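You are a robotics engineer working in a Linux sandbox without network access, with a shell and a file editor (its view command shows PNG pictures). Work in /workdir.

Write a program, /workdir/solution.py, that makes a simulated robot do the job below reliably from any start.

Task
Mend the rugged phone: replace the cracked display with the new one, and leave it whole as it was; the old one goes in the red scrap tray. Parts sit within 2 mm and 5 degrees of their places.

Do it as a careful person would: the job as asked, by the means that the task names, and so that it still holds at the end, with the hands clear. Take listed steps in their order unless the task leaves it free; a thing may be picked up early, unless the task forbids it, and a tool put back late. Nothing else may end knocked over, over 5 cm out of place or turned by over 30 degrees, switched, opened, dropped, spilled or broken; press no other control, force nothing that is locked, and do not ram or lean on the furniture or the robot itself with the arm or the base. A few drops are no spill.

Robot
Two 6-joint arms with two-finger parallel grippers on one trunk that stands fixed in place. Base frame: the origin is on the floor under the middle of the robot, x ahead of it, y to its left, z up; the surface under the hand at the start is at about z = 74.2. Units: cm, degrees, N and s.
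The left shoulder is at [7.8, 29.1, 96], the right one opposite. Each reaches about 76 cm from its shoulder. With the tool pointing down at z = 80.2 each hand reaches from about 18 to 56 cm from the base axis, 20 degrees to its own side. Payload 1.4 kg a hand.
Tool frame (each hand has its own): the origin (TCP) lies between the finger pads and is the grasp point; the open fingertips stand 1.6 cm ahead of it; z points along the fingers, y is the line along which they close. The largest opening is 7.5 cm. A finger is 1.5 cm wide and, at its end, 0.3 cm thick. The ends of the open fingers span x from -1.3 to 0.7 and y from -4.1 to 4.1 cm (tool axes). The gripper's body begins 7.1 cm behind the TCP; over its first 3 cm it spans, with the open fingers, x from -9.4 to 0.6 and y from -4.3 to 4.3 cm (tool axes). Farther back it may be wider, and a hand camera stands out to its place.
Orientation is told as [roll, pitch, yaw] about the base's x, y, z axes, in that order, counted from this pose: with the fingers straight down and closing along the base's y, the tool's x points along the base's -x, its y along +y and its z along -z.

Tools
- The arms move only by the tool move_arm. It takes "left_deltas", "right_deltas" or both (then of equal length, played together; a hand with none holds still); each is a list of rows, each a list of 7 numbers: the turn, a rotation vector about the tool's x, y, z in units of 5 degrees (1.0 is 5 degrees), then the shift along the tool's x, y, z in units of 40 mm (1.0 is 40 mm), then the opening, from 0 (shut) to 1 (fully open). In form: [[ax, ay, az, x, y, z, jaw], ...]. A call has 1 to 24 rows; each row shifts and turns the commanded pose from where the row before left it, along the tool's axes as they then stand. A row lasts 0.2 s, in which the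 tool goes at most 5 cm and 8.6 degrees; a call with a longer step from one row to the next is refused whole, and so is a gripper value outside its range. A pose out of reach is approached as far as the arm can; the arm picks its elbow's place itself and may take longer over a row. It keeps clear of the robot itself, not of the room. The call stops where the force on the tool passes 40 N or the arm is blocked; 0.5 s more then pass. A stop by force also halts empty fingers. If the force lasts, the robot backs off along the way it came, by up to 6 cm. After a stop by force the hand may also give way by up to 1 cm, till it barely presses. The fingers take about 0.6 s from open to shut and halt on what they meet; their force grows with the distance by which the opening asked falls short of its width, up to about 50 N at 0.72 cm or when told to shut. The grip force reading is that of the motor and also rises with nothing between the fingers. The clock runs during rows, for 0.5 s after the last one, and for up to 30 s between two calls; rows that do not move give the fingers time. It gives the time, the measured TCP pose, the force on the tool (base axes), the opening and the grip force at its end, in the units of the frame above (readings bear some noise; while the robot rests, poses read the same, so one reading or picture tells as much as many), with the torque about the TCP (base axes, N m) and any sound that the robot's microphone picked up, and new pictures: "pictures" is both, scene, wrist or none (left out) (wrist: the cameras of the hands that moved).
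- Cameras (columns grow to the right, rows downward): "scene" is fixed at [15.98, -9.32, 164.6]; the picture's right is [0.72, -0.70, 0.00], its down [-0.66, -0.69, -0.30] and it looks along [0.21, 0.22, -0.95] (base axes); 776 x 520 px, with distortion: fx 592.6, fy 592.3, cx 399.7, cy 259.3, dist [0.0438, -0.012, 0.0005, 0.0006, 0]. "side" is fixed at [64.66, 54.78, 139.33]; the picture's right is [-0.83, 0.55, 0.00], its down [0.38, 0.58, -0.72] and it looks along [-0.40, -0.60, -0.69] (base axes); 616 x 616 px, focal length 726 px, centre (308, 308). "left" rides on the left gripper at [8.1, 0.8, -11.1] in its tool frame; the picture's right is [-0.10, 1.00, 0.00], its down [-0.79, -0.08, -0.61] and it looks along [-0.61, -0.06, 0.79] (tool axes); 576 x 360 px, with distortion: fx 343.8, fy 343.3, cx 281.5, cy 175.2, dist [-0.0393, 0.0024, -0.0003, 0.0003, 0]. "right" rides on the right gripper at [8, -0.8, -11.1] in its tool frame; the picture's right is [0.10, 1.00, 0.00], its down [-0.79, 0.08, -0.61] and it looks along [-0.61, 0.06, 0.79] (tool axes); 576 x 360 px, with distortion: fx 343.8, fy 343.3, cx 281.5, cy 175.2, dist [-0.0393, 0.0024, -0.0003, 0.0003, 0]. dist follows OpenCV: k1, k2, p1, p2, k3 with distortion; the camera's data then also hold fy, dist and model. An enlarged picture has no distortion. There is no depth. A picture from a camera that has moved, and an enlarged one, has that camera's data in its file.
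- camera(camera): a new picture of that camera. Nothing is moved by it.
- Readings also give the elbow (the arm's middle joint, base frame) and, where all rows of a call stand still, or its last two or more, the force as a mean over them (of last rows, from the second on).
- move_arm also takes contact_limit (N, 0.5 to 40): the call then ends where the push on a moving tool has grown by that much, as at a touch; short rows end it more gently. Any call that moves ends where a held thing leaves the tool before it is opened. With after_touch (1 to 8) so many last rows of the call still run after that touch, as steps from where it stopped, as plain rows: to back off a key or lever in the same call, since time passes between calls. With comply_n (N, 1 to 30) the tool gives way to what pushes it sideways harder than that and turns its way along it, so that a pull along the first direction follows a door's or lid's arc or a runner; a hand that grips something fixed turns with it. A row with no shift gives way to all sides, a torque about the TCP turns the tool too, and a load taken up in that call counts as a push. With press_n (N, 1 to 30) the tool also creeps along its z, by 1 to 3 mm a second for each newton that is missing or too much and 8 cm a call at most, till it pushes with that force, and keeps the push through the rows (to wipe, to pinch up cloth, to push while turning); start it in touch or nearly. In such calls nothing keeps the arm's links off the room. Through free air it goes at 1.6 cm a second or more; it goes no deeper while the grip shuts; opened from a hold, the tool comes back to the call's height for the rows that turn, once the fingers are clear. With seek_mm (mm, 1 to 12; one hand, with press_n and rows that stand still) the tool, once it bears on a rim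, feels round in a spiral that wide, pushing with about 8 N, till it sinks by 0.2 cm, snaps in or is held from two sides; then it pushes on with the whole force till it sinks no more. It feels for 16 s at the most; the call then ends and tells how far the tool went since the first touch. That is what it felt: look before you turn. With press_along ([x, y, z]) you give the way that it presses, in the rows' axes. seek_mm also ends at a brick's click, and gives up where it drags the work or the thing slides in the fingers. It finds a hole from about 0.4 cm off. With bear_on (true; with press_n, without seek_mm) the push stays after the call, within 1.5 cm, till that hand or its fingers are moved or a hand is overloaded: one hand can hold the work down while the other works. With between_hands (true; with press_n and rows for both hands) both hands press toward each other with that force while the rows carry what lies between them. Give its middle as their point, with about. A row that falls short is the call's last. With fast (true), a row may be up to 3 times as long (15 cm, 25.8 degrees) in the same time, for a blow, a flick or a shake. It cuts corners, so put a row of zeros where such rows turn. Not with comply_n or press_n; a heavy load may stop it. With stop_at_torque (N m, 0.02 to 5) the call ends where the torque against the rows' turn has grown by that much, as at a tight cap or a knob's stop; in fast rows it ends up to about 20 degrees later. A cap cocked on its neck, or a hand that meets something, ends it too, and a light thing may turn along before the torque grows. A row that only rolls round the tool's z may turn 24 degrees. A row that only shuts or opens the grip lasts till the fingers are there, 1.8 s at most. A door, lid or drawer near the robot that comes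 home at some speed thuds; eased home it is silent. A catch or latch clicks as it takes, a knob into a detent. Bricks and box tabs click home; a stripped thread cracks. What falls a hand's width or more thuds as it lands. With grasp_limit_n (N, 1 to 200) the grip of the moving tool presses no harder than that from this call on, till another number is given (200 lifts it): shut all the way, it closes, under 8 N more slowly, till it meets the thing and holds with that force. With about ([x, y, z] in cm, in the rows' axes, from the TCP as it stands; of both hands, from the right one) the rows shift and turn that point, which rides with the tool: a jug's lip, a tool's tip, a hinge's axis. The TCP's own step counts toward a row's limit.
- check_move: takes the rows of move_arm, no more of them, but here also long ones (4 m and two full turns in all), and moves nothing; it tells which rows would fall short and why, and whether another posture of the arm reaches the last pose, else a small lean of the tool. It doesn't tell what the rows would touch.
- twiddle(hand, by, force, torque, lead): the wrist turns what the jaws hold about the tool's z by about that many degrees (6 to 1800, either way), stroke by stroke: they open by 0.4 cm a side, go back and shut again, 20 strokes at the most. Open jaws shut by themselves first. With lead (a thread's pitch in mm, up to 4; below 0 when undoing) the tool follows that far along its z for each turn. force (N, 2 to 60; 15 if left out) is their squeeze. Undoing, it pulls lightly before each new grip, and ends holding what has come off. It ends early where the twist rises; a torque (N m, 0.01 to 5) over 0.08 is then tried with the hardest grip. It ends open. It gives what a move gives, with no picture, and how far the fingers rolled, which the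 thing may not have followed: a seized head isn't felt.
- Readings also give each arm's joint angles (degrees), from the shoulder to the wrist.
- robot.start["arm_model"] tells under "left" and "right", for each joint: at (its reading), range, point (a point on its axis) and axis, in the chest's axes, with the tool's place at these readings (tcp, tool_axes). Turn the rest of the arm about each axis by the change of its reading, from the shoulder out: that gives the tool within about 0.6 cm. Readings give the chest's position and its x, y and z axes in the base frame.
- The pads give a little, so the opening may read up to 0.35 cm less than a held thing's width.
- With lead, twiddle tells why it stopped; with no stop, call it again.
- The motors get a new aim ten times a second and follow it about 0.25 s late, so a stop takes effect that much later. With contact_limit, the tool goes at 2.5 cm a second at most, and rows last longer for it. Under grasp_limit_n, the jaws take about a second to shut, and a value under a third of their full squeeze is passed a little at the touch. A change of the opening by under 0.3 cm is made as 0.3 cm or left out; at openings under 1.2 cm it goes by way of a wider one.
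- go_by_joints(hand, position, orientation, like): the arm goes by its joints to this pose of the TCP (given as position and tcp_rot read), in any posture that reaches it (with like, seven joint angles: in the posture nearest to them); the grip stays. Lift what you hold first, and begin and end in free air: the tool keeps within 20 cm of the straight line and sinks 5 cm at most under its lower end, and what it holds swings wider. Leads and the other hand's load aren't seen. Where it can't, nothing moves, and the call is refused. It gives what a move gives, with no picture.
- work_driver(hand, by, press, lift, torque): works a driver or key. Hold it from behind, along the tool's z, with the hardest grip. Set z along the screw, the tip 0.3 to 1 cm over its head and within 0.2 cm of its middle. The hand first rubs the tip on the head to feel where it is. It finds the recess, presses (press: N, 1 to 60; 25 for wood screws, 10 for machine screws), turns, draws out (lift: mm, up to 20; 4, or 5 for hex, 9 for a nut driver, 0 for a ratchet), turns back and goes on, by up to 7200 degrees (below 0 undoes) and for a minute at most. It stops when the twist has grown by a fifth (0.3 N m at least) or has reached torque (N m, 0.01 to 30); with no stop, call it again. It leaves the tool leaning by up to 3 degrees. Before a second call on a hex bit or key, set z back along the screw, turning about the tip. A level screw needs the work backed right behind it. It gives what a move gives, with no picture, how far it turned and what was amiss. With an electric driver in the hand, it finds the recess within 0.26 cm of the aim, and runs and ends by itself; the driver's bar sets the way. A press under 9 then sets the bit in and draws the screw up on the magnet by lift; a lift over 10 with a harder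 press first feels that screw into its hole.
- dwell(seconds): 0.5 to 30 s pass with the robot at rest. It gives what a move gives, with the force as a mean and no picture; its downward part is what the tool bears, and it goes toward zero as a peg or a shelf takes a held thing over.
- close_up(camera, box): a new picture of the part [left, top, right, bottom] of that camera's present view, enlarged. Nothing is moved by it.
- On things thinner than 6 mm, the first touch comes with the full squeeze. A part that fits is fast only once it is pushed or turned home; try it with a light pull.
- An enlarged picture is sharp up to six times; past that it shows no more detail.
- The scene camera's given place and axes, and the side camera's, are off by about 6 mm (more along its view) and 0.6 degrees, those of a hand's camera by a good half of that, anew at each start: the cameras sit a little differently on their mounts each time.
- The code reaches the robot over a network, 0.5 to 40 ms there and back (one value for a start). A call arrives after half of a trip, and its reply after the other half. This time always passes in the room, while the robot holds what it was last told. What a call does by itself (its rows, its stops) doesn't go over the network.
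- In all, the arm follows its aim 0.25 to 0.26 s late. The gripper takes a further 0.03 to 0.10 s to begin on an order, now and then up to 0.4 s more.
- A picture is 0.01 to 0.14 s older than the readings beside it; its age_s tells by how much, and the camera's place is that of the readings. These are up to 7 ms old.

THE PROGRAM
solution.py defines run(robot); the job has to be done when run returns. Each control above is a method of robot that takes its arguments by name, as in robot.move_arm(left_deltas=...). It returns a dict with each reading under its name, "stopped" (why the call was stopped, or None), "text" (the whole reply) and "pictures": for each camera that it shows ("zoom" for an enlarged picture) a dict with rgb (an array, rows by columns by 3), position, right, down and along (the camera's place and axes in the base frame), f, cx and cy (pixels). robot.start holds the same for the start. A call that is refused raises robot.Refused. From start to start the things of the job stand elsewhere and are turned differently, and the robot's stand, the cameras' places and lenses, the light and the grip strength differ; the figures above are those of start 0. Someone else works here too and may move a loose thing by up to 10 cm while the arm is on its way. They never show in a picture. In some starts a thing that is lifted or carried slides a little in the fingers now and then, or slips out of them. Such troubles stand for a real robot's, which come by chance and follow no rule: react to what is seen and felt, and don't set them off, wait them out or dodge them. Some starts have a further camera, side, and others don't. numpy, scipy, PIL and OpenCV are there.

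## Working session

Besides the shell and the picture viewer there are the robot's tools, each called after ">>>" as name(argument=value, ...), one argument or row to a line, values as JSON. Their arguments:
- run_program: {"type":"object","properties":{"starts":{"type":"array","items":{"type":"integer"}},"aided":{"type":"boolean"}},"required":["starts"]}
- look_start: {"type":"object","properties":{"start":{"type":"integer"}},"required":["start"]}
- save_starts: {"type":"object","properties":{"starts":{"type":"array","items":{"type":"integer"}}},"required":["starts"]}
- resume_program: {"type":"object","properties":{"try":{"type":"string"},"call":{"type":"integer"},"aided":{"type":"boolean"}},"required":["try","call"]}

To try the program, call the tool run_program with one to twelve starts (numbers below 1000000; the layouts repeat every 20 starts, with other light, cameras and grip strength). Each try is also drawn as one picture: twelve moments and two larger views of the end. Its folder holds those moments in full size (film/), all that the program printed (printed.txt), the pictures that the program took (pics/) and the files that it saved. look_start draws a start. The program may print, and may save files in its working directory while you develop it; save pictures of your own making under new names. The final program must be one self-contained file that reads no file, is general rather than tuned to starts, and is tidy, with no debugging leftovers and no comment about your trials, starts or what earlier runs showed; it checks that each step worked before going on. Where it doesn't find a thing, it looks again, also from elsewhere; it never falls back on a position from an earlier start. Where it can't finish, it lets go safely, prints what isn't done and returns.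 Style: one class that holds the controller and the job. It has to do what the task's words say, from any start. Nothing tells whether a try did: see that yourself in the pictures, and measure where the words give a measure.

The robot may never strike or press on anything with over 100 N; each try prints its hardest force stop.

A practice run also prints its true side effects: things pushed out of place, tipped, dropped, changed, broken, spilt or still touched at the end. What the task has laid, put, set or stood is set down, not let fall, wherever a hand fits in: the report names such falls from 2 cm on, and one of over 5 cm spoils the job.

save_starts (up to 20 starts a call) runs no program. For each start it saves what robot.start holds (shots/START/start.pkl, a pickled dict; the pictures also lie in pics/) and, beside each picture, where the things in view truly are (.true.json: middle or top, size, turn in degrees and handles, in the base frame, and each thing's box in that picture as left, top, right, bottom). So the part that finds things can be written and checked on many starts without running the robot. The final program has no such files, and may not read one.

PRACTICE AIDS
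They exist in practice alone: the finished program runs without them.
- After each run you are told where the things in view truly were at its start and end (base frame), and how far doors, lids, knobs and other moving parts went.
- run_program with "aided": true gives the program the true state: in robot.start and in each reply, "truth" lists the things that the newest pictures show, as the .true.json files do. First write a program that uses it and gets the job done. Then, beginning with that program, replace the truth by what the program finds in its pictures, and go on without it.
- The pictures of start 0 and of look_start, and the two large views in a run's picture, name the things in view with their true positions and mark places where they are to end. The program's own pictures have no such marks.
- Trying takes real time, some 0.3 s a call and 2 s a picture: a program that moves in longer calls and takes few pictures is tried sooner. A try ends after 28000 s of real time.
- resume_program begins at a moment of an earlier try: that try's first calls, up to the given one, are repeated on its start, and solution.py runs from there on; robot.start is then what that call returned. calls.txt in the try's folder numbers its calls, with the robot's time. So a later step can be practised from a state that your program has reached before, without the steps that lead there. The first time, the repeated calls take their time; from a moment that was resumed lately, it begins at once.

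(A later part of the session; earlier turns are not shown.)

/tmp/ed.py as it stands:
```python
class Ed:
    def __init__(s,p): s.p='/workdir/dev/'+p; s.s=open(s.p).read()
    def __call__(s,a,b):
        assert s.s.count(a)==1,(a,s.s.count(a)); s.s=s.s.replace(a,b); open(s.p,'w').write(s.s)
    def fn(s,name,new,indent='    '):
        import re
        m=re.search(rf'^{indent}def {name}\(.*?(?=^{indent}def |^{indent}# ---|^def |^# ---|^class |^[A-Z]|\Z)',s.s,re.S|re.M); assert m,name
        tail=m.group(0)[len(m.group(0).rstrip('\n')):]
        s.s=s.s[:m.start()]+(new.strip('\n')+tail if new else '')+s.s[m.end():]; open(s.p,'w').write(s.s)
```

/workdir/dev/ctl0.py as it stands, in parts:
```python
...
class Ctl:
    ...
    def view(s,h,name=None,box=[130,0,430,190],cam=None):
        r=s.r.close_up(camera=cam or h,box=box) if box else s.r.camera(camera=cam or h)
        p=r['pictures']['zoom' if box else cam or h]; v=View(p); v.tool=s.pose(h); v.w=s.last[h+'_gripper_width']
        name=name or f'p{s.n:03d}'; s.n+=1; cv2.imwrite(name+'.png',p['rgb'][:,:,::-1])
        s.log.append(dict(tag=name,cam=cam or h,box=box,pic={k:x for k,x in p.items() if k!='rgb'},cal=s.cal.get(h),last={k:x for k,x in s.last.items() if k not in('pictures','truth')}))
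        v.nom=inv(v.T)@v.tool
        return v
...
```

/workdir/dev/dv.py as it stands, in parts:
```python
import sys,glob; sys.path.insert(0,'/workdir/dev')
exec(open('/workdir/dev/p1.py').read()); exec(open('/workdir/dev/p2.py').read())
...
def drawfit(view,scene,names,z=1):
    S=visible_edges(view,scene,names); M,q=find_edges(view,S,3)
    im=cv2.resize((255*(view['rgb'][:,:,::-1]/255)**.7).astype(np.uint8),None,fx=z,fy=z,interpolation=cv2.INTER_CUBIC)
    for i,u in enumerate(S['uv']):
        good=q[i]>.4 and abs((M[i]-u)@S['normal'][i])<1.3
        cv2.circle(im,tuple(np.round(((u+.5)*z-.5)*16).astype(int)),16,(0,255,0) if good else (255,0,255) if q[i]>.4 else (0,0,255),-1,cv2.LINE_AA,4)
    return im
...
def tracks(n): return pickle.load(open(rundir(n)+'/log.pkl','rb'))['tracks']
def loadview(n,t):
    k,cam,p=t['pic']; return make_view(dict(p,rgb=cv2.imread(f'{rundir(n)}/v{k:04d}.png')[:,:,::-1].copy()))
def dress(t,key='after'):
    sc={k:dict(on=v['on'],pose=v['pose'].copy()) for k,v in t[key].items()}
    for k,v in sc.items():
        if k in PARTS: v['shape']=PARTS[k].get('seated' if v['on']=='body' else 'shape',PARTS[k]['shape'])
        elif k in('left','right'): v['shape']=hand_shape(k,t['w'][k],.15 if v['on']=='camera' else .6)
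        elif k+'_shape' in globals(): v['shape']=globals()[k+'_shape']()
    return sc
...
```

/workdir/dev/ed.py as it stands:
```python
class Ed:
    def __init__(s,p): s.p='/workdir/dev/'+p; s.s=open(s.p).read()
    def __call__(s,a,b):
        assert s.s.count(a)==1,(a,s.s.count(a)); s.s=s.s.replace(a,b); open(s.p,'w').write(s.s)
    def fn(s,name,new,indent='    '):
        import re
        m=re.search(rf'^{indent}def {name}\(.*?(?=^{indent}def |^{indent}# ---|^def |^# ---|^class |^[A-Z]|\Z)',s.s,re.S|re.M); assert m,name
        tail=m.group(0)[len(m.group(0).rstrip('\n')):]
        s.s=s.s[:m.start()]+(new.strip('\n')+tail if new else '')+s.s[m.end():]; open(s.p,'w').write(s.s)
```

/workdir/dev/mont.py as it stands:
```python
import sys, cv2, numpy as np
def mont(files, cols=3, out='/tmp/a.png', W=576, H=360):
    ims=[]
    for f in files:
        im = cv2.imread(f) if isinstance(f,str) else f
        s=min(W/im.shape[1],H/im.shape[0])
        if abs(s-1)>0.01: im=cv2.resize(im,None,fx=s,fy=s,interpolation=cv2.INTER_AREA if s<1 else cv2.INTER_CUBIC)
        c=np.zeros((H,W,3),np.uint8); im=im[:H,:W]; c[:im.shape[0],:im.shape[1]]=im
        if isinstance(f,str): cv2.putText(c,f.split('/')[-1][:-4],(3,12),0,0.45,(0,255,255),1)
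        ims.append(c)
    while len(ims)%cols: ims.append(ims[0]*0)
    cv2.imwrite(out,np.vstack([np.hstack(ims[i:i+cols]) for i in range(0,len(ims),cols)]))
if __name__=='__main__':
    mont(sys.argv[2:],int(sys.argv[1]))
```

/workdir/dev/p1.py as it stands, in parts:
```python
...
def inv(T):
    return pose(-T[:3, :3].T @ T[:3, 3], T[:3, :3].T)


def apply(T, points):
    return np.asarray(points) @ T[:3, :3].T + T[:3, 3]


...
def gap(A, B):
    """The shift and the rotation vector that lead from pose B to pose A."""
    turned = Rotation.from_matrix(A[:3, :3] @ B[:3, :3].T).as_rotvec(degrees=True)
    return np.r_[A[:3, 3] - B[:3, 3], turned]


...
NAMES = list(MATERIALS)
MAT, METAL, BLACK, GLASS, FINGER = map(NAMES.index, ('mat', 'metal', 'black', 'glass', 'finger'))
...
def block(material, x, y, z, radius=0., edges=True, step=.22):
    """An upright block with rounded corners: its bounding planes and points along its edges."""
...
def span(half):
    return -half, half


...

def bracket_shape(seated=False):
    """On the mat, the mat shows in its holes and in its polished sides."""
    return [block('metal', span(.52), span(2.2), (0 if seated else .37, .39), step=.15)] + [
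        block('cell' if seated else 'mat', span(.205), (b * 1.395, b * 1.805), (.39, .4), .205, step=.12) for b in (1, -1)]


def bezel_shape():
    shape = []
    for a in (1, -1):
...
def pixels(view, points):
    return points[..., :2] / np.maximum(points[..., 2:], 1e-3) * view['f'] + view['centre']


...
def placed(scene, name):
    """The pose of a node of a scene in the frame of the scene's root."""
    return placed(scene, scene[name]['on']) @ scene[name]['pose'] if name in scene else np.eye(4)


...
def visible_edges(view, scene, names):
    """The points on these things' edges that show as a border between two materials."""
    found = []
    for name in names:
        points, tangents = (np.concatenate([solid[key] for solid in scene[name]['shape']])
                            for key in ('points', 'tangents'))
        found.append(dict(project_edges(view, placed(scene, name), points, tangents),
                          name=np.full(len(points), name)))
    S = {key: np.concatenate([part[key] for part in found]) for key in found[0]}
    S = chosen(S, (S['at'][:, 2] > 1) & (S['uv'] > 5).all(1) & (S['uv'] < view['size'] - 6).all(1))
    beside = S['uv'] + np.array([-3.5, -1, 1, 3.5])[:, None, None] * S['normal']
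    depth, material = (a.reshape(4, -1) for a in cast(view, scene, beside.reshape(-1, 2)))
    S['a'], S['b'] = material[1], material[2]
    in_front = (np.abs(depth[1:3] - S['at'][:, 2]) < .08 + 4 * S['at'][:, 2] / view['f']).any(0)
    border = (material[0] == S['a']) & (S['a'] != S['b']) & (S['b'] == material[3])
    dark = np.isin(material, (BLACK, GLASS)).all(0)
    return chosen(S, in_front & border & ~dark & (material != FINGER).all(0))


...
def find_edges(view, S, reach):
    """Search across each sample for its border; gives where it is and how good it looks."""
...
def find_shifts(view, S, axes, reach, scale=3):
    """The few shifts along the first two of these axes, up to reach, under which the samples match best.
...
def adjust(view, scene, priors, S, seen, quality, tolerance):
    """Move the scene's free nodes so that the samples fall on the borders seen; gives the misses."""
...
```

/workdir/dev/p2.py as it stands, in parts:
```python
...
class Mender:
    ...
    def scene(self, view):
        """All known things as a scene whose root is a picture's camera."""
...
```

View /tmp/a.png

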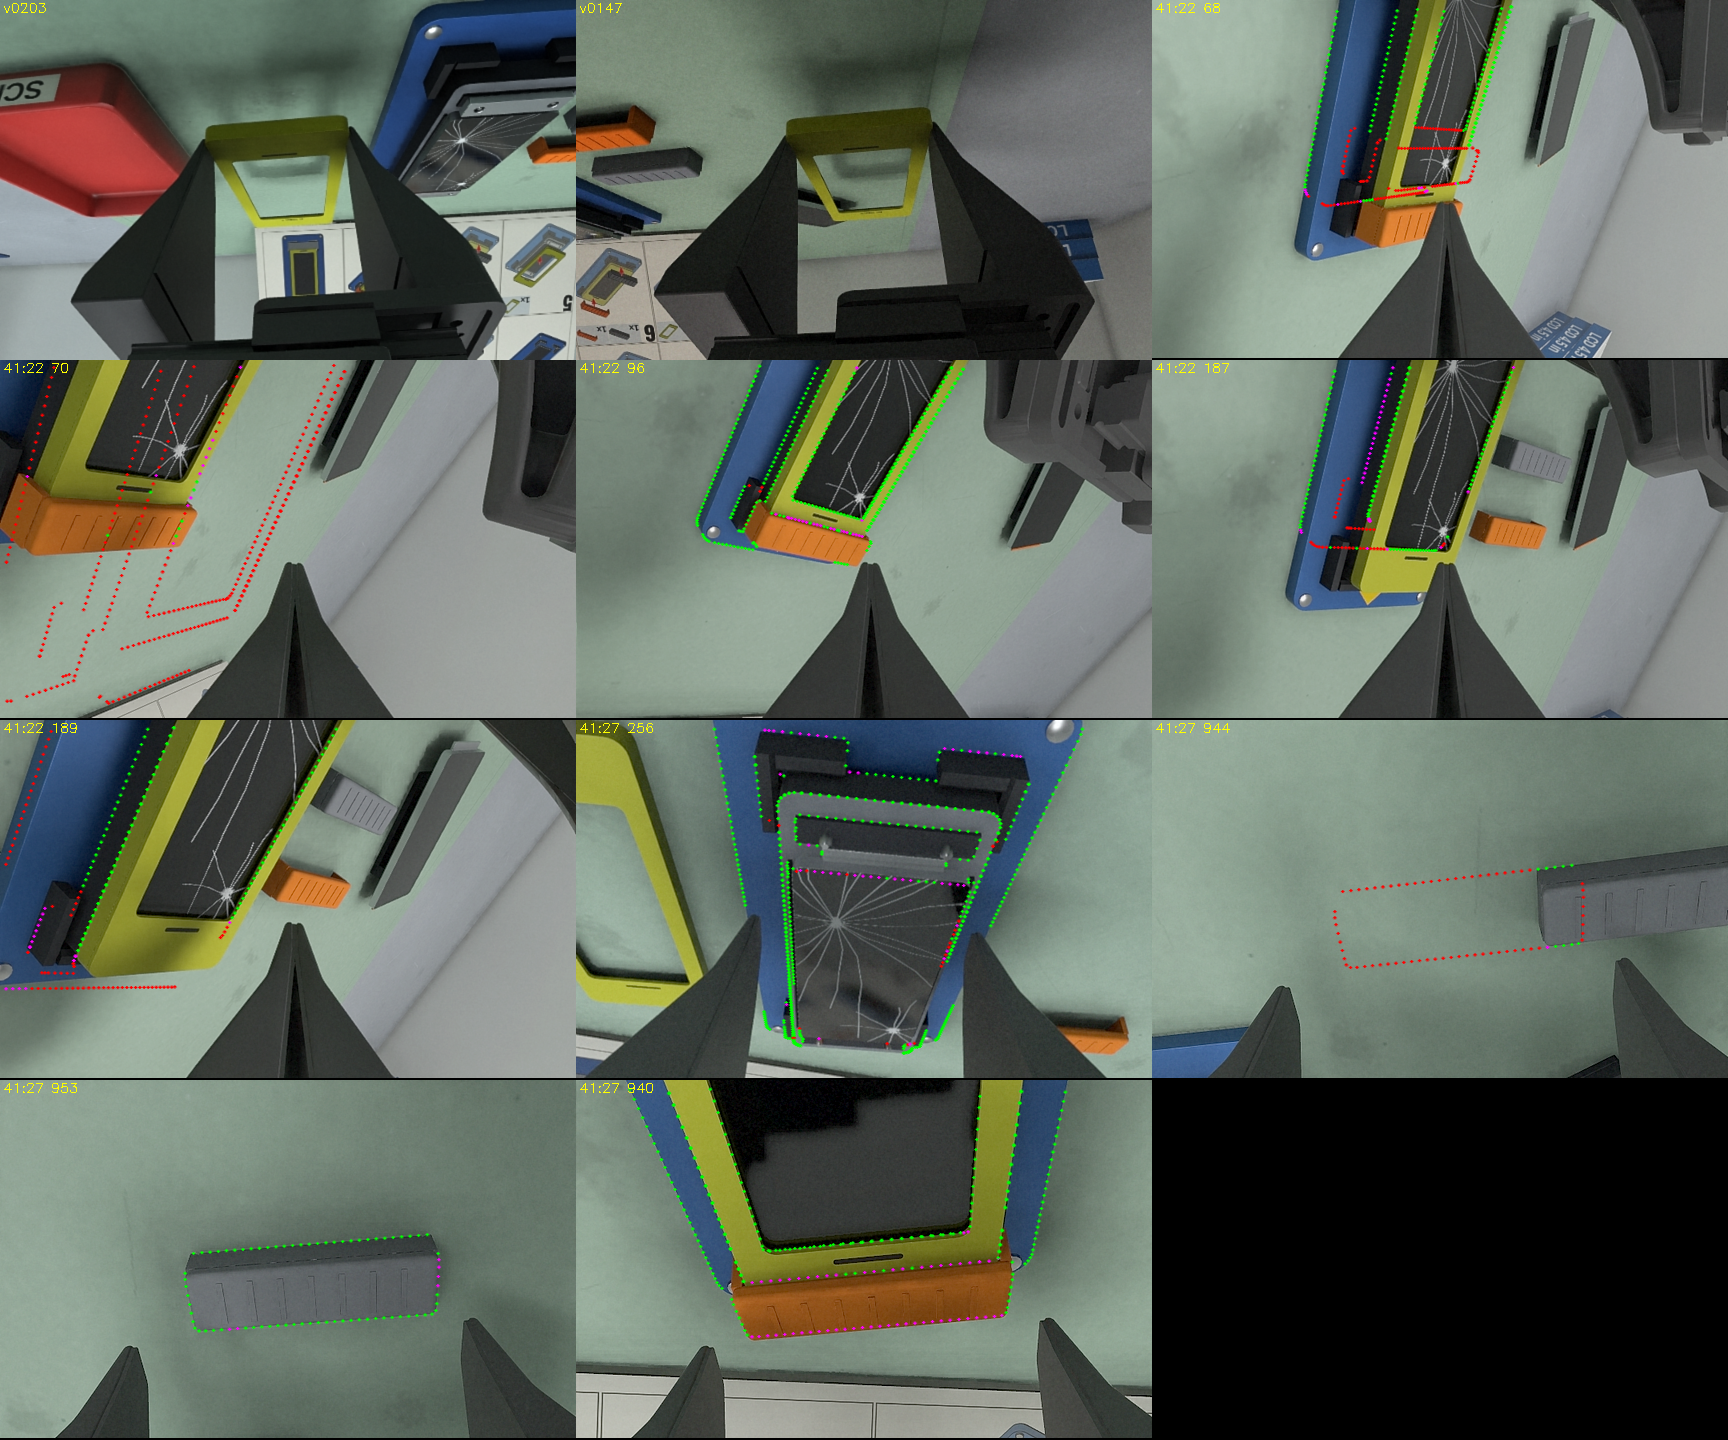

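```bash
cd /workdir/dev; cp p1.py p1_041.py; cp p2.py p2_041.py; cat > /tmp/e1.py <<'EOF'
from ed import Ed
e=Ed('p1.py')
e("block('metal', (a * 8.2, a * 8.9), (b * 3.55, b * 4.25), (.83, .98), .35, edges=False)]","block('metal', (a * 8.2, a * 8.9), (b * 3.55, b * 4.25), (.83, .92), .35)]")
e("    finger=((42, 42, 42), .6, 1.2))","    finger=((42, 42, 42), .6, 1.2), shade=((118, 138, 120), .35, 1.2))")
e("MAT, METAL, BLACK, GLASS, FINGER = map(NAMES.index, ('mat', 'metal', 'black', 'glass', 'finger'))","MAT, SHADE, METAL, BLACK, GLASS, FINGER = map(NAMES.index, ('mat', 'shade', 'metal', 'black', 'glass', 'finger'))")
e.fn('track','''
def track(view, scene, names, spreads, search=0):
    """Fit the nodes named in spreads, each within its six spreads, to the edges of the named things, which
    may be as far off as search. Gives the share of the edges that match, lengthwise and crosswise alike."""
    def restore(poses):
        for node in priors:
            scene[node]['pose'] = poses[node]

    def fit(start, shift, reaches):
        restore(start)
        if shift is not None:
            S = visible_edges(view, scene, names)
            adjust(view, scene, priors, S, pixels(view, S['at'] + shift), np.ones(len(S['uv'])), 8.)
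        for reach in reaches:
            S = visible_edges(view, scene, names)
            seen, quality = find_edges(view, S, reach)
            miss = adjust(view, scene, priors, S, seen, quality, max(1., reach / 3))
        good = (quality > .4) & (np.abs(miss) < 1.3)
        overall = good.sum() / max(len(good), 30)
        shares = [(good[kind].sum() + 6 * overall) / (kind.sum() + 6) for kind in (S['lengthwise'], ~S['lengthwise'])]
        return np.mean(shares), {node: scene[node]['pose'] for node in priors}

    def shifts(poses, reach):
        restore(poses)
        found = find_shifts(view, visible_edges(view, scene, names), placed(scene, names[0])[:3, :3], reach)
        return [(poses, shift, (12, 7, 4, 3)) for shift in found]

    def beginnings():
        if search:
            yield from shifts(first, search)
        else:
            yield from ((first, None, reaches) for reaches in ((6, 4, 3), (12, 7, 4, 3)))
        yield from shifts(best[1], max(search, .6))

    priors = {node: (scene[node]['pose'], np.array(spread, float)) for node, spread in spreads.items()}
    first = {node: scene[node]['pose'] for node in priors}
    best = (0, first)
    for beginning in beginnings():
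        best = max(best, fit(*beginning), key=lambda result: result[0])
        if best[0] > .88:
            break
    restore(best[1])
    return best[0]
''',indent='')
EOF
PYTHONPATH=. python3 /tmp/e1.py; cat > /tmp/t8.py <<'EOF'
import sys; sys.path.insert(0,'/workdir/dev')
from dv import *
import time
n=sys.argv[1]; calls=[int(c) for c in sys.argv[3:]]; s=float(sys.argv[2])
T=tracks(n); ims=[]
for c in calls:
    t=[t for t in T if t['pic'][0]==c][0]; v=loadview(n,t); sc=dress(t,'before'); t0=time.time(); r=track(v,sc,t['names'],t['spreads'],s if s>=0 else t['search'])
    print(c,t['search'],round(r,2),*[f"{a} {gap(inv(t['before'][a]['pose'])@sc[a]['pose'],np.eye(4))}" for a in t['spreads'] if a!='body'],round(time.time()-t0,1))
    im=drawfit(v,sc,t['names'],1); cv2.putText(im,str(c),(3,12),0,.45,(0,255,255),1); ims.append(im)
mont(ims,3,W=576,H=360)
EOF
cd ..; rm -f /tmp/a.png; python3 /tmp/t8.py 41:22 6 68 187 96 144;  python3 /tmp/t8.py 41:27 -1 342 360 362 382 385 389 428 431 453 185 664 709
```

```text
68 3 0.92 slack [ -1.17   1.17  -1.65   0.34  -6.73 -11.32] 0.4
187 3 0.81 slack [ -1.54   0.16  -1.33  -3.79  -7.39 -10.33] 1.3
96 3 0.87 slack [ 0.46  0.28 -0.36 -0.83 -4.77 -5.28] 3.2
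144 3 0.95 slack [ 1.64  0.17 -2.39 -5.28  1.07 -4.17] 0.5
342 1.5 0.93 slack [ 0.02  0.09  0.08 -0.22 -0.45 -0.26] 0.3
360 0 0.89 slack [-0.09  0.02 -0.06 -0.03 -0.1  -0.13] 0.1
362 0 0.9 slack [-0.09  0.05  0.29 -0.17  0.26  0.14] 0.1
382 0 0.86 slack [-0.05  0.06  0.14  0.1   0.06  0.02] 1.1
385 0 0.71 slack [ 0.05 -0.02  0.07  0.06  0.   -0.01] 0.8
389 0 0.87 slack [ 0.16 -0.03 -0.3   0.06 -0.08 -0.02] 0.8
428 0 0.86 slack [-0.15 -0.02 -0.01  0.11 -0.08 -0.11] 0.8
431 0 0.63 slack [ 0.02 -0.02 -0.05 -0.05  0.12  0.11] 0.6
453 0 0.71 slack [ 0.39 -0.1  -0.21  0.09 -0.05  0.15] 0.8
185 2 0.91 slack [0.11 0.07 0.18 0.19 0.68 0.47] near bracket [-0.02 -0.01 -0.02  0.05 -0.03 -0.16] 0.3
664 0.8 0.9 slack [-0.1  -0.04 -0.22  0.19 -0.26  0.01] near bracket [-0.23  0.02 -0.04 -0.    0.    0.17] 0.2
709 0 0.88 slack [ 0.11  0.07  0.24 -0.15  0.24  0.05] 0.7
```

View /tmp/a.png

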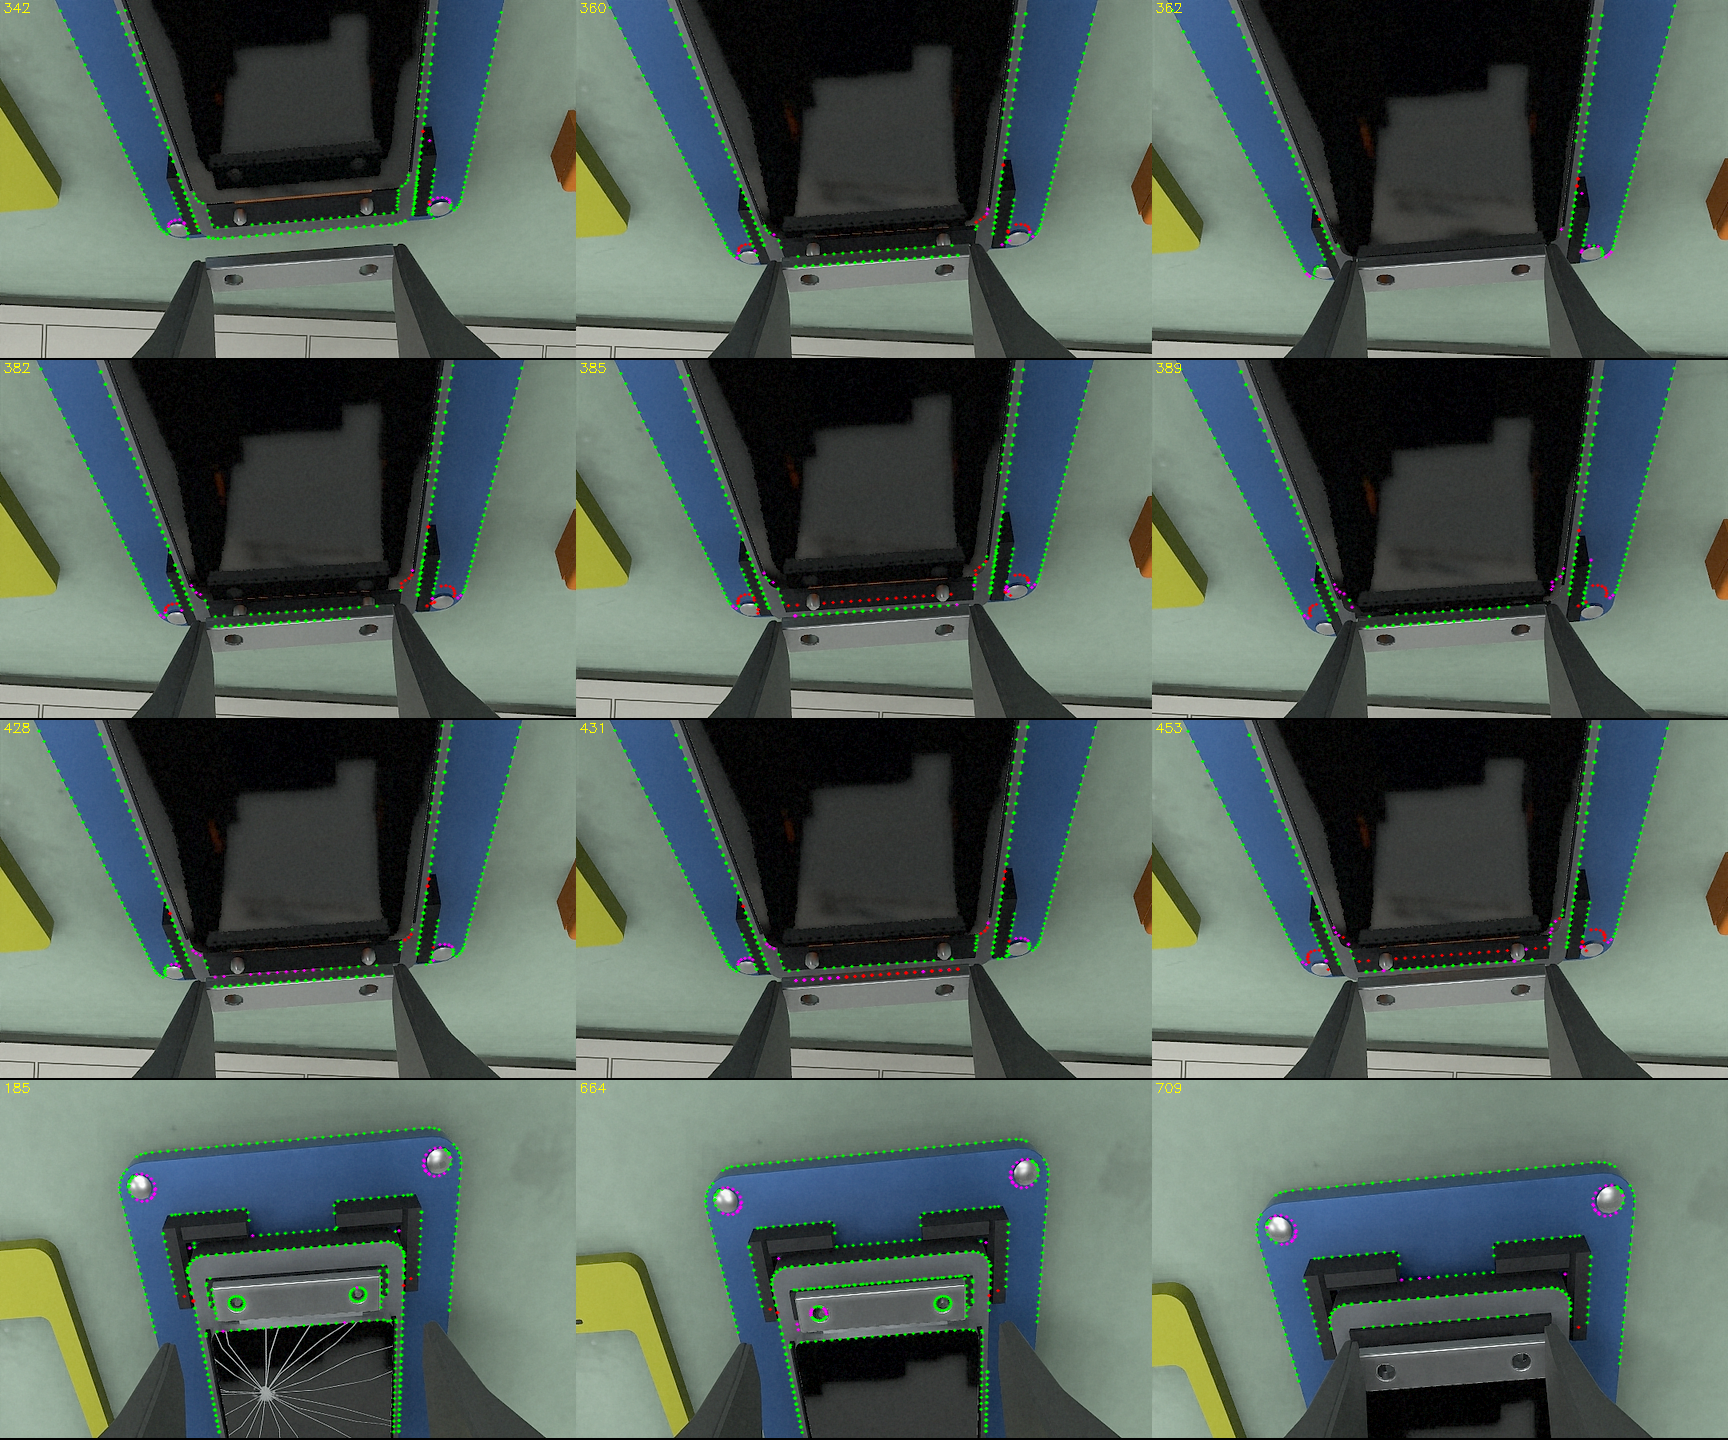

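```bash
cd /workdir/dev; cat > /tmp/e1.py <<'EOF'
from ed import Ed
e=Ed('p1.py')
e("block('metal', (a * 8.2, a * 8.9), (b * 3.55, b * 4.25), (.83, .92), .35)]","block('metal', (a * 8.22, a * 8.86), (b * 3.58, b * 4.22), (.83, .92), .32, step=.15)]")
e.fn('bracket_shape','''
def bracket_shape(seated=False):
    """On the mat, the mat shows in its holes and in its polished sides."""
    shape = [block('metal', span(.52), span(2.2), (0 if seated else .37, .39), step=.15)]
    shape += [block('mat', span(.52), span(2.2), (0, .37), edges=False)] * (not seated)
    return shape + [block('cell' if seated else 'mat', span(.205), (b * 1.395, b * 1.805), (.39, .4), .205, step=.12)
                    for b in (1, -1)]
''',indent='')
e("""    in_front = (np.abs(depth[1:3] - S['at'][:, 2]) < .08 + 4 * S['at'][:, 2] / view['f']).any(0)
""","""    behind = (depth - S['at'][:, 2]) / (.08 + 4 * S['at'][:, 2] / view['f'])
    in_front = (np.abs(behind[1:3]) < 1).any(0) & (behind > -3).all(0)
""")
EOF
PYTHONPATH=. python3 /tmp/e1.py; cd ..; cat > /tmp/t10.py <<'EOF'
import sys; sys.path.insert(0,'/workdir/dev')
from dv import *
# residual of the screws: fit centre and radius
for r,cs in(('41:27',(185,187,664,709,342,210,212,256,315)),('40',(238,275,324,305,264))):
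  T=tracks(r)
  for c in cs:
    t=[t for t in T if t['pic'][0]==c][0]; v=loadview(r,t); sc=dress(t,'after'); S=visible_edges(v,sc,['fixture']); M,q=find_edges(v,S,5)
    out=[]
    for a,b in itertools.product((1,-1),repeat=2):
        k=(np.linalg.norm(S['points'][:,:2]-[a*8.54,b*3.9],axis=1)<.34)&(q>.4)
        if k.sum()<8: continue
        Tm=placed(sc,'fixture'); P=S['points'][k]; rad=P-[a*8.54,b*3.9,0]; rad[:,2]=0; rad/=.32
        J=np.array([((pixels(v,apply(Tm,P+.01*np.array(d)))-S['uv'][k])*S['normal'][k]).sum(1)/.01 for d in ([1,0,0],[0,1,0],rad)]).T
        y=((M[k]-S['uv'][k])*S['normal'][k]).sum(1); x=np.linalg.lstsq(J,y,rcond=None)[0]; out.append(f'{a},{b}: n{k.sum()} {x} rms {np.std(y-J@x):.2f}')
    print(r,c,*out)
EOF
python3 /tmp/t10.py;  rm -f /tmp/a.png; python3 /tmp/t8.py 41:27 -1 342 360 362 382 385 389 428 431 453 185 649 709
```

```text
41:27 185 -1,1: n37 [-0.02  0.05 -0.01] rms 0.55 -1,-1: n35 [-0.01 -0.05 -0.02] rms 0.63
41:27 187 -1,1: n35 [-0.02  0.06 -0.01] rms 0.53 -1,-1: n33 [-0.01 -0.06 -0.03] rms 0.68
41:27 664 -1,1: n37 [-0.02  0.06 -0.01] rms 0.57 -1,-1: n35 [-0.01 -0.05 -0.02] rms 0.82
41:27 709 -1,1: n33 [-0.02  0.05 -0.01] rms 0.57 -1,-1: n33 [-0.01 -0.06 -0.02] rms 0.75
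41:27 342 1,1: n16 [ 0.13  0.06 -0.05] rms 0.92 1,-1: n14 [ 0.1  -0.07 -0.05] rms 0.58
41:27 210 1,1: n21 [ 0.14  0.06 -0.05] rms 0.62 1,-1: n16 [ 0.11 -0.07 -0.06] rms 0.52
41:27 212 1,1: n12 [ 0.17  0.08 -0.06] rms 0.69 1,-1: n10 [ 0.08 -0.11 -0.11] rms 0.70
41:27 256 1,1: n14 [ 0.08 -0.   -0.08] rms 0.61 1,-1: n15 [ 0.16 -0.04 -0.07] rms 0.74 -1,1: n18 [ 0.01  0.07 -0.02] rms 0.47
41:27 315 1,1: n14 [ 0.11  0.02 -0.07] rms 0.62 -1,-1: n19 [-0.02 -0.03 -0.01] rms 0.30
40 238 -1,-1: n9 [-0.07 -0.03  0.02] rms 0.22
40 275
40 324 -1,1: n37 [-0.03  0.05 -0.01] rms 0.57 -1,-1: n33 [-0.01 -0.07 -0.02] rms 0.64
40 305 -1,1: n37 [-0.02  0.06 -0.01] rms 0.60 -1,-1: n33 [-0.01 -0.07 -0.02] rms 0.60
40 264 1,1: n19 [ 0.1   0.08 -0.05] rms 0.45
342 1.5 0.93 slack [ 0.01  0.09  0.08 -0.25 -0.47 -0.24] 0.2
360 0 0.73 slack [-0.25  0.01  0.01 -0.12 -0.08 -0.08] 0.7
362 0 0.91 slack [-0.1   0.04  0.29 -0.22  0.25  0.17] 0.1
382 0 0.73 slack [-0.28  0.03  0.24 -0.13  0.08  0.14] 0.8
385 0 0.73 slack [-0.2  -0.04  0.19 -0.07  0.03  0.07] 0.8
389 0 0.6 slack [-0.05 -0.03 -0.21  0.   -0.12  0.  ] 0.7
428 0 0.74 slack [-0.09 -0.04 -0.04 -0.01 -0.09 -0.05] 0.7
431 0 0.75 slack [ 0.04 -0.03 -0.07 -0.11  0.08  0.14] 0.6
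453 0 0.74 slack [-0.   -0.1  -0.03  0.1  -0.1   0.15] 0.8
185 2 0.89 slack [0.1  0.07 0.17 0.13 0.79 0.48] near bracket [-0.02 -0.01 -0.02  0.05 -0.03 -0.13] 0.3
649 0.4 0.99 near bracket [ 0.06  0.    0.02  0.21 -0.06 -0.1 ] 0.1
709 0 0.82 slack [ 0.11  0.07  0.24 -0.15  0.27  0.07] 0.6
```

View /tmp/a.png

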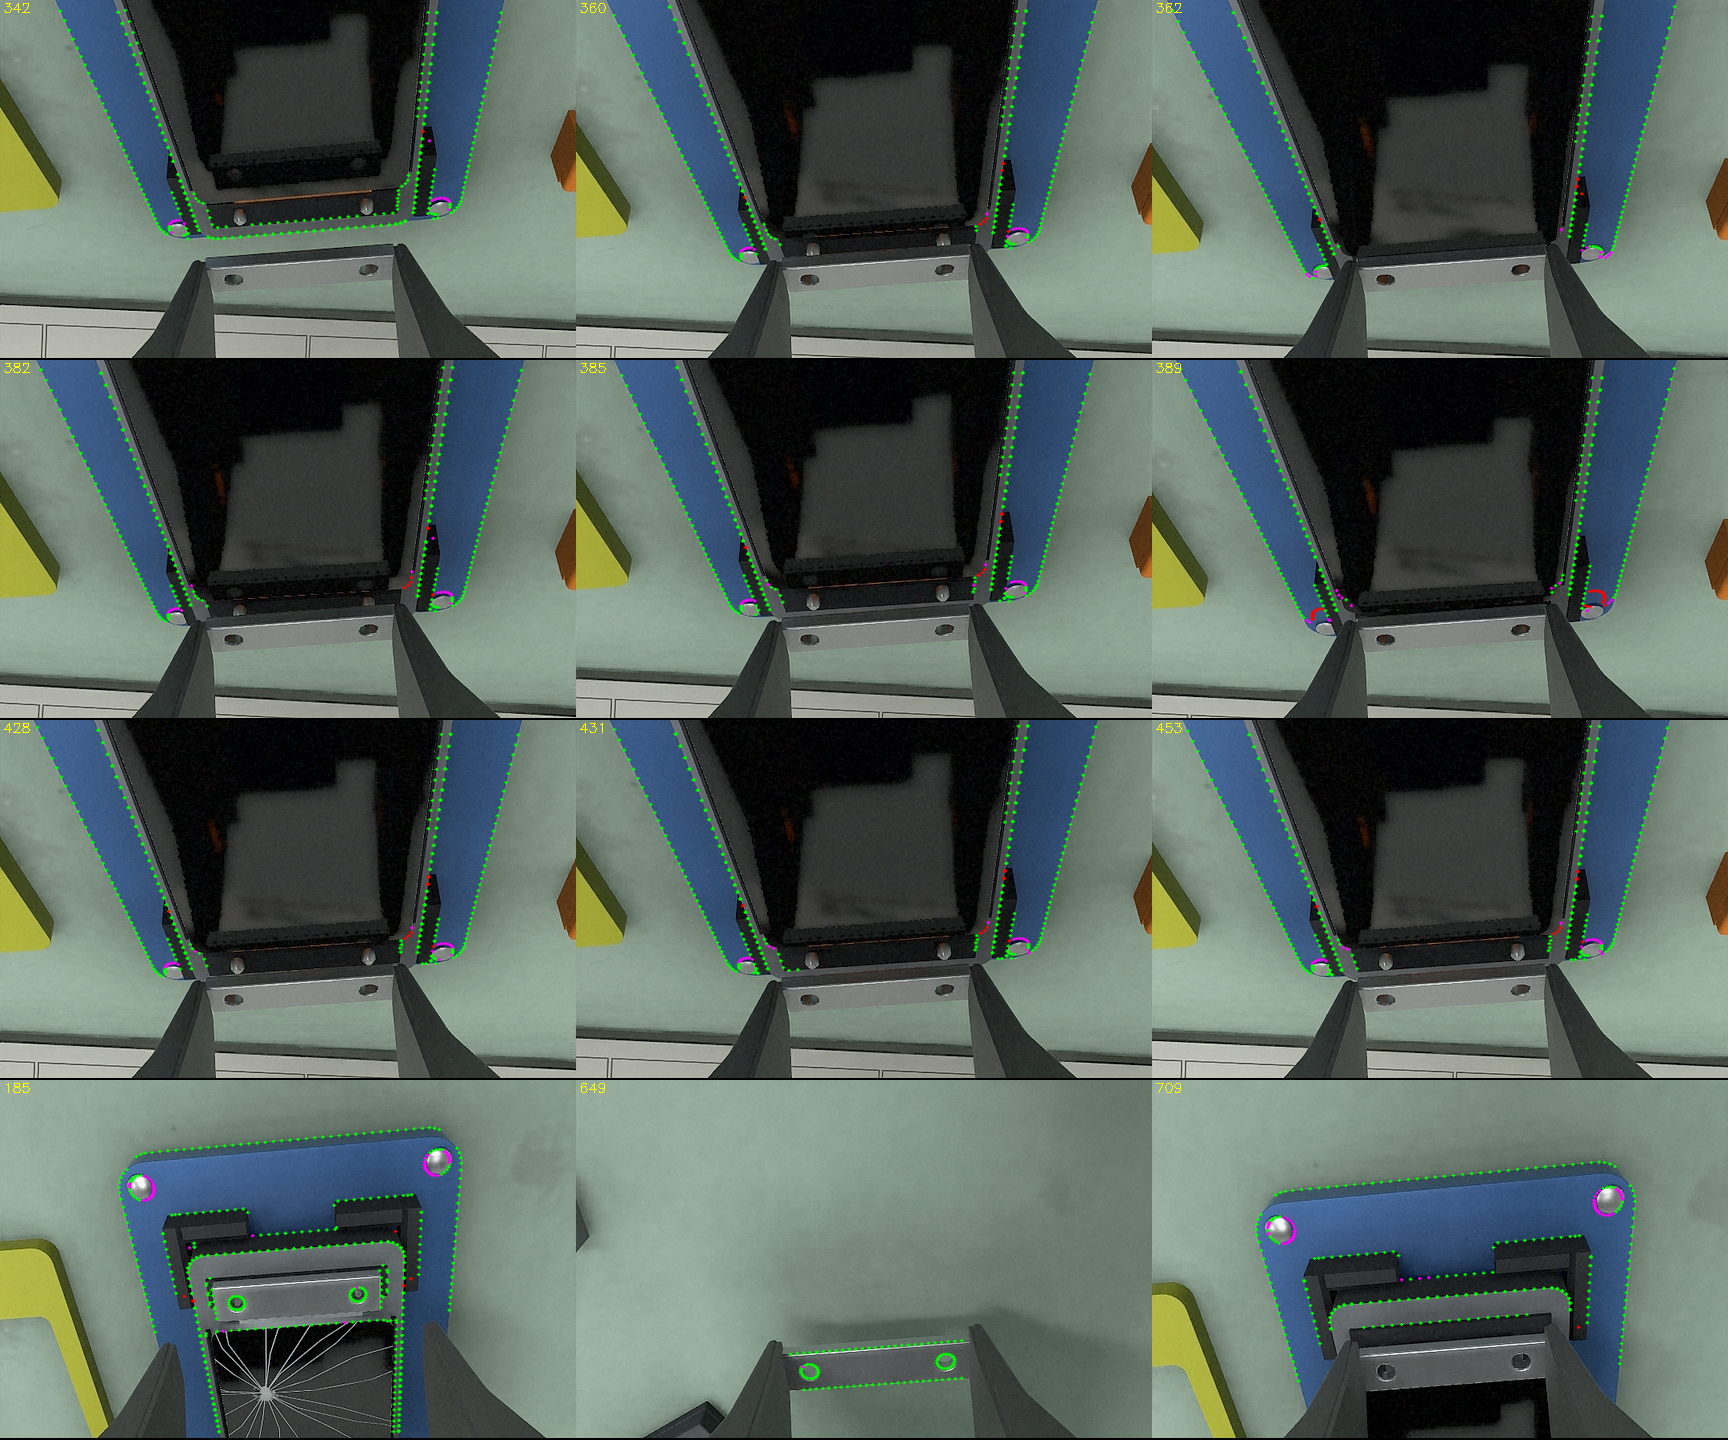

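```bash
cd /workdir; cat > /tmp/t10.py <<'EOF'
import sys; sys.path.insert(0,'/workdir/dev')
from dv import *
JJ=[];Y=[]
for r,cs in(('41:27',(185,187,664,709,342,210,212,256,315,219,230,629,550,24+0)),('40',(238,275,324,305,264,462,441,499,480)),('41:22',(57,59,124,126,172)),('41:31',(116,118))):
  T=tracks(r)
  for c in cs:
    ts=[t for t in T if t['pic'][0]==c]
    if not ts: continue
    t=ts[0]; v=loadview(r,t); sc=dress(t,'after'); S=visible_edges(v,sc,['fixture']); M,q=find_edges(v,S,5)
    out=[]
    for a,b in itertools.product((1,-1),repeat=2):
        k=(np.linalg.norm(S['points'][:,:2]-[a*SX,b*SY],axis=1)<SR+.02)&(q>.4) if (SX:=float(sys.argv[1]),SY:=float(sys.argv[2]),SR:=float(sys.argv[3])) else 0
        if k.sum()<6: continue
        Tm=placed(sc,'fixture'); P=S['points'][k]; rad=P-[a*SX,b*SY,0]; rad[:,2]=0; rad/=SR
        J=np.array([((pixels(v,apply(Tm,P+.01*np.array(d)))-S['uv'][k])*S['normal'][k]).sum(1)/.01 for d in ([a,0,0],[0,b,0],[0,0,1],rad)]).T
        y=((M[k]-S['uv'][k])*S['normal'][k]).sum(1); JJ.append(J);Y.append(y); out.append(f'{a},{b}: n{k.sum()} {np.linalg.lstsq(J[:,:2],y,rcond=None)[0]}')
    print(r,c,*out)
J=np.concatenate(JJ);y=np.concatenate(Y); x=np.linalg.lstsq(J,y,rcond=None)[0]; print(x.round(3).tolist(),np.std(y),np.std(y-J@x))
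EOF
python3 - <<'EOF'
import sys; sys.path.insert(0,'/workdir/dev')
from ed import Ed
e=Ed('p1.py')
e("block('metal', (a * 8.22, a * 8.86), (b * 3.58, b * 4.22), (.83, .92), .32, step=.15)]","block('metal', (a * 8.29, a * 8.89), (b * 3.645, b * 4.245), (.88, .92), .3, step=.15)]")
EOF
python3 /tmp/t10.py 8.59 3.945 .3
```

```text
41:27 185 -1,1: n20 [-0.01  0.  ] -1,-1: n20 [-0.02  0.01]
41:27 187 -1,1: n20 [-0.01  0.  ] -1,-1: n20 [-0.02  0.02]
41:27 664 -1,1: n20 [-0.01  0.01] -1,-1: n20 [-0.03  0.01]
41:27 709 -1,1: n20 [-0.01  0.  ] -1,-1: n20 [-0.02  0.02]
41:27 342 1,1: n7 [0.03 0.  ] 1,-1: n7 [-0.    0.01]
41:27 210 1,1: n8 [ 0.04 -0.  ] 1,-1: n7 [0.02 0.  ]
41:27 212
41:27 256 1,1: n10 [-0.02 -0.04] 1,-1: n13 [ 0.02 -0.03] -1,1: n12 [-0.06  0.02]
41:27 315 1,1: n8 [-0.   -0.03] -1,-1: n10 [-0.01  0.03]
41:27 219
41:27 230
41:27 629 1,1: n7 [ 0.04 -0.  ] 1,-1: n7 [0.01 0.01]
41:27 550 1,1: n6 [0.02 0.01] 1,-1: n7 [-0.01  0.01]
40 238
40 275
40 324 -1,1: n20 [-0.01  0.  ] -1,-1: n20 [-0.02  0.01]
40 305 -1,1: n20 [-0.02  0.01] -1,-1: n20 [-0.02  0.02]
40 264 1,1: n12 [0.01 0.02]
40 462 1,1: n12 [0.01 0.02]
40 441 1,1: n12 [ 0.02 -0.03] 1,-1: n8 [ 0.02 -0.01]
40 499 -1,1: n20 [ 0.03 -0.01] -1,-1: n20 [-0.02  0.  ]
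40 480 -1,1: n20 [-0.01  0.01] -1,-1: n20 [-0.02  0.02]
41:22 57 -1,1: n17 [0.   0.02] -1,-1: n17 [-0.01  0.02]
41:22 59 -1,1: n17 [0.   0.01] -1,-1: n16 [-0.01  0.02]
41:22 124 1,1: n13 [0.01 0.01]
41:22 126 1,1: n10 [0.01 0.01]
41:22 172 1,1: n11 [-0.09 -0.03] -1,1: n7 [-0.03  0.01] -1,-1: n17 [-0.02  0.01]
41:31 116 1,1: n10 [-0.09 -0.04] 1,-1: n10 [-0.15 -0.01] -1,1: n9 [-0.03  0.  ] -1,-1: n17 [-0.01  0.02]
41:31 118 1,1: n7 [-0.04 -0.03] -1,1: n15 [-0.    0.01] -1,-1: n16 [0.   0.01]
[-0.006, 0.005, 0.013, 0.007] 0.7233291534323888 0.6365794203479667
```

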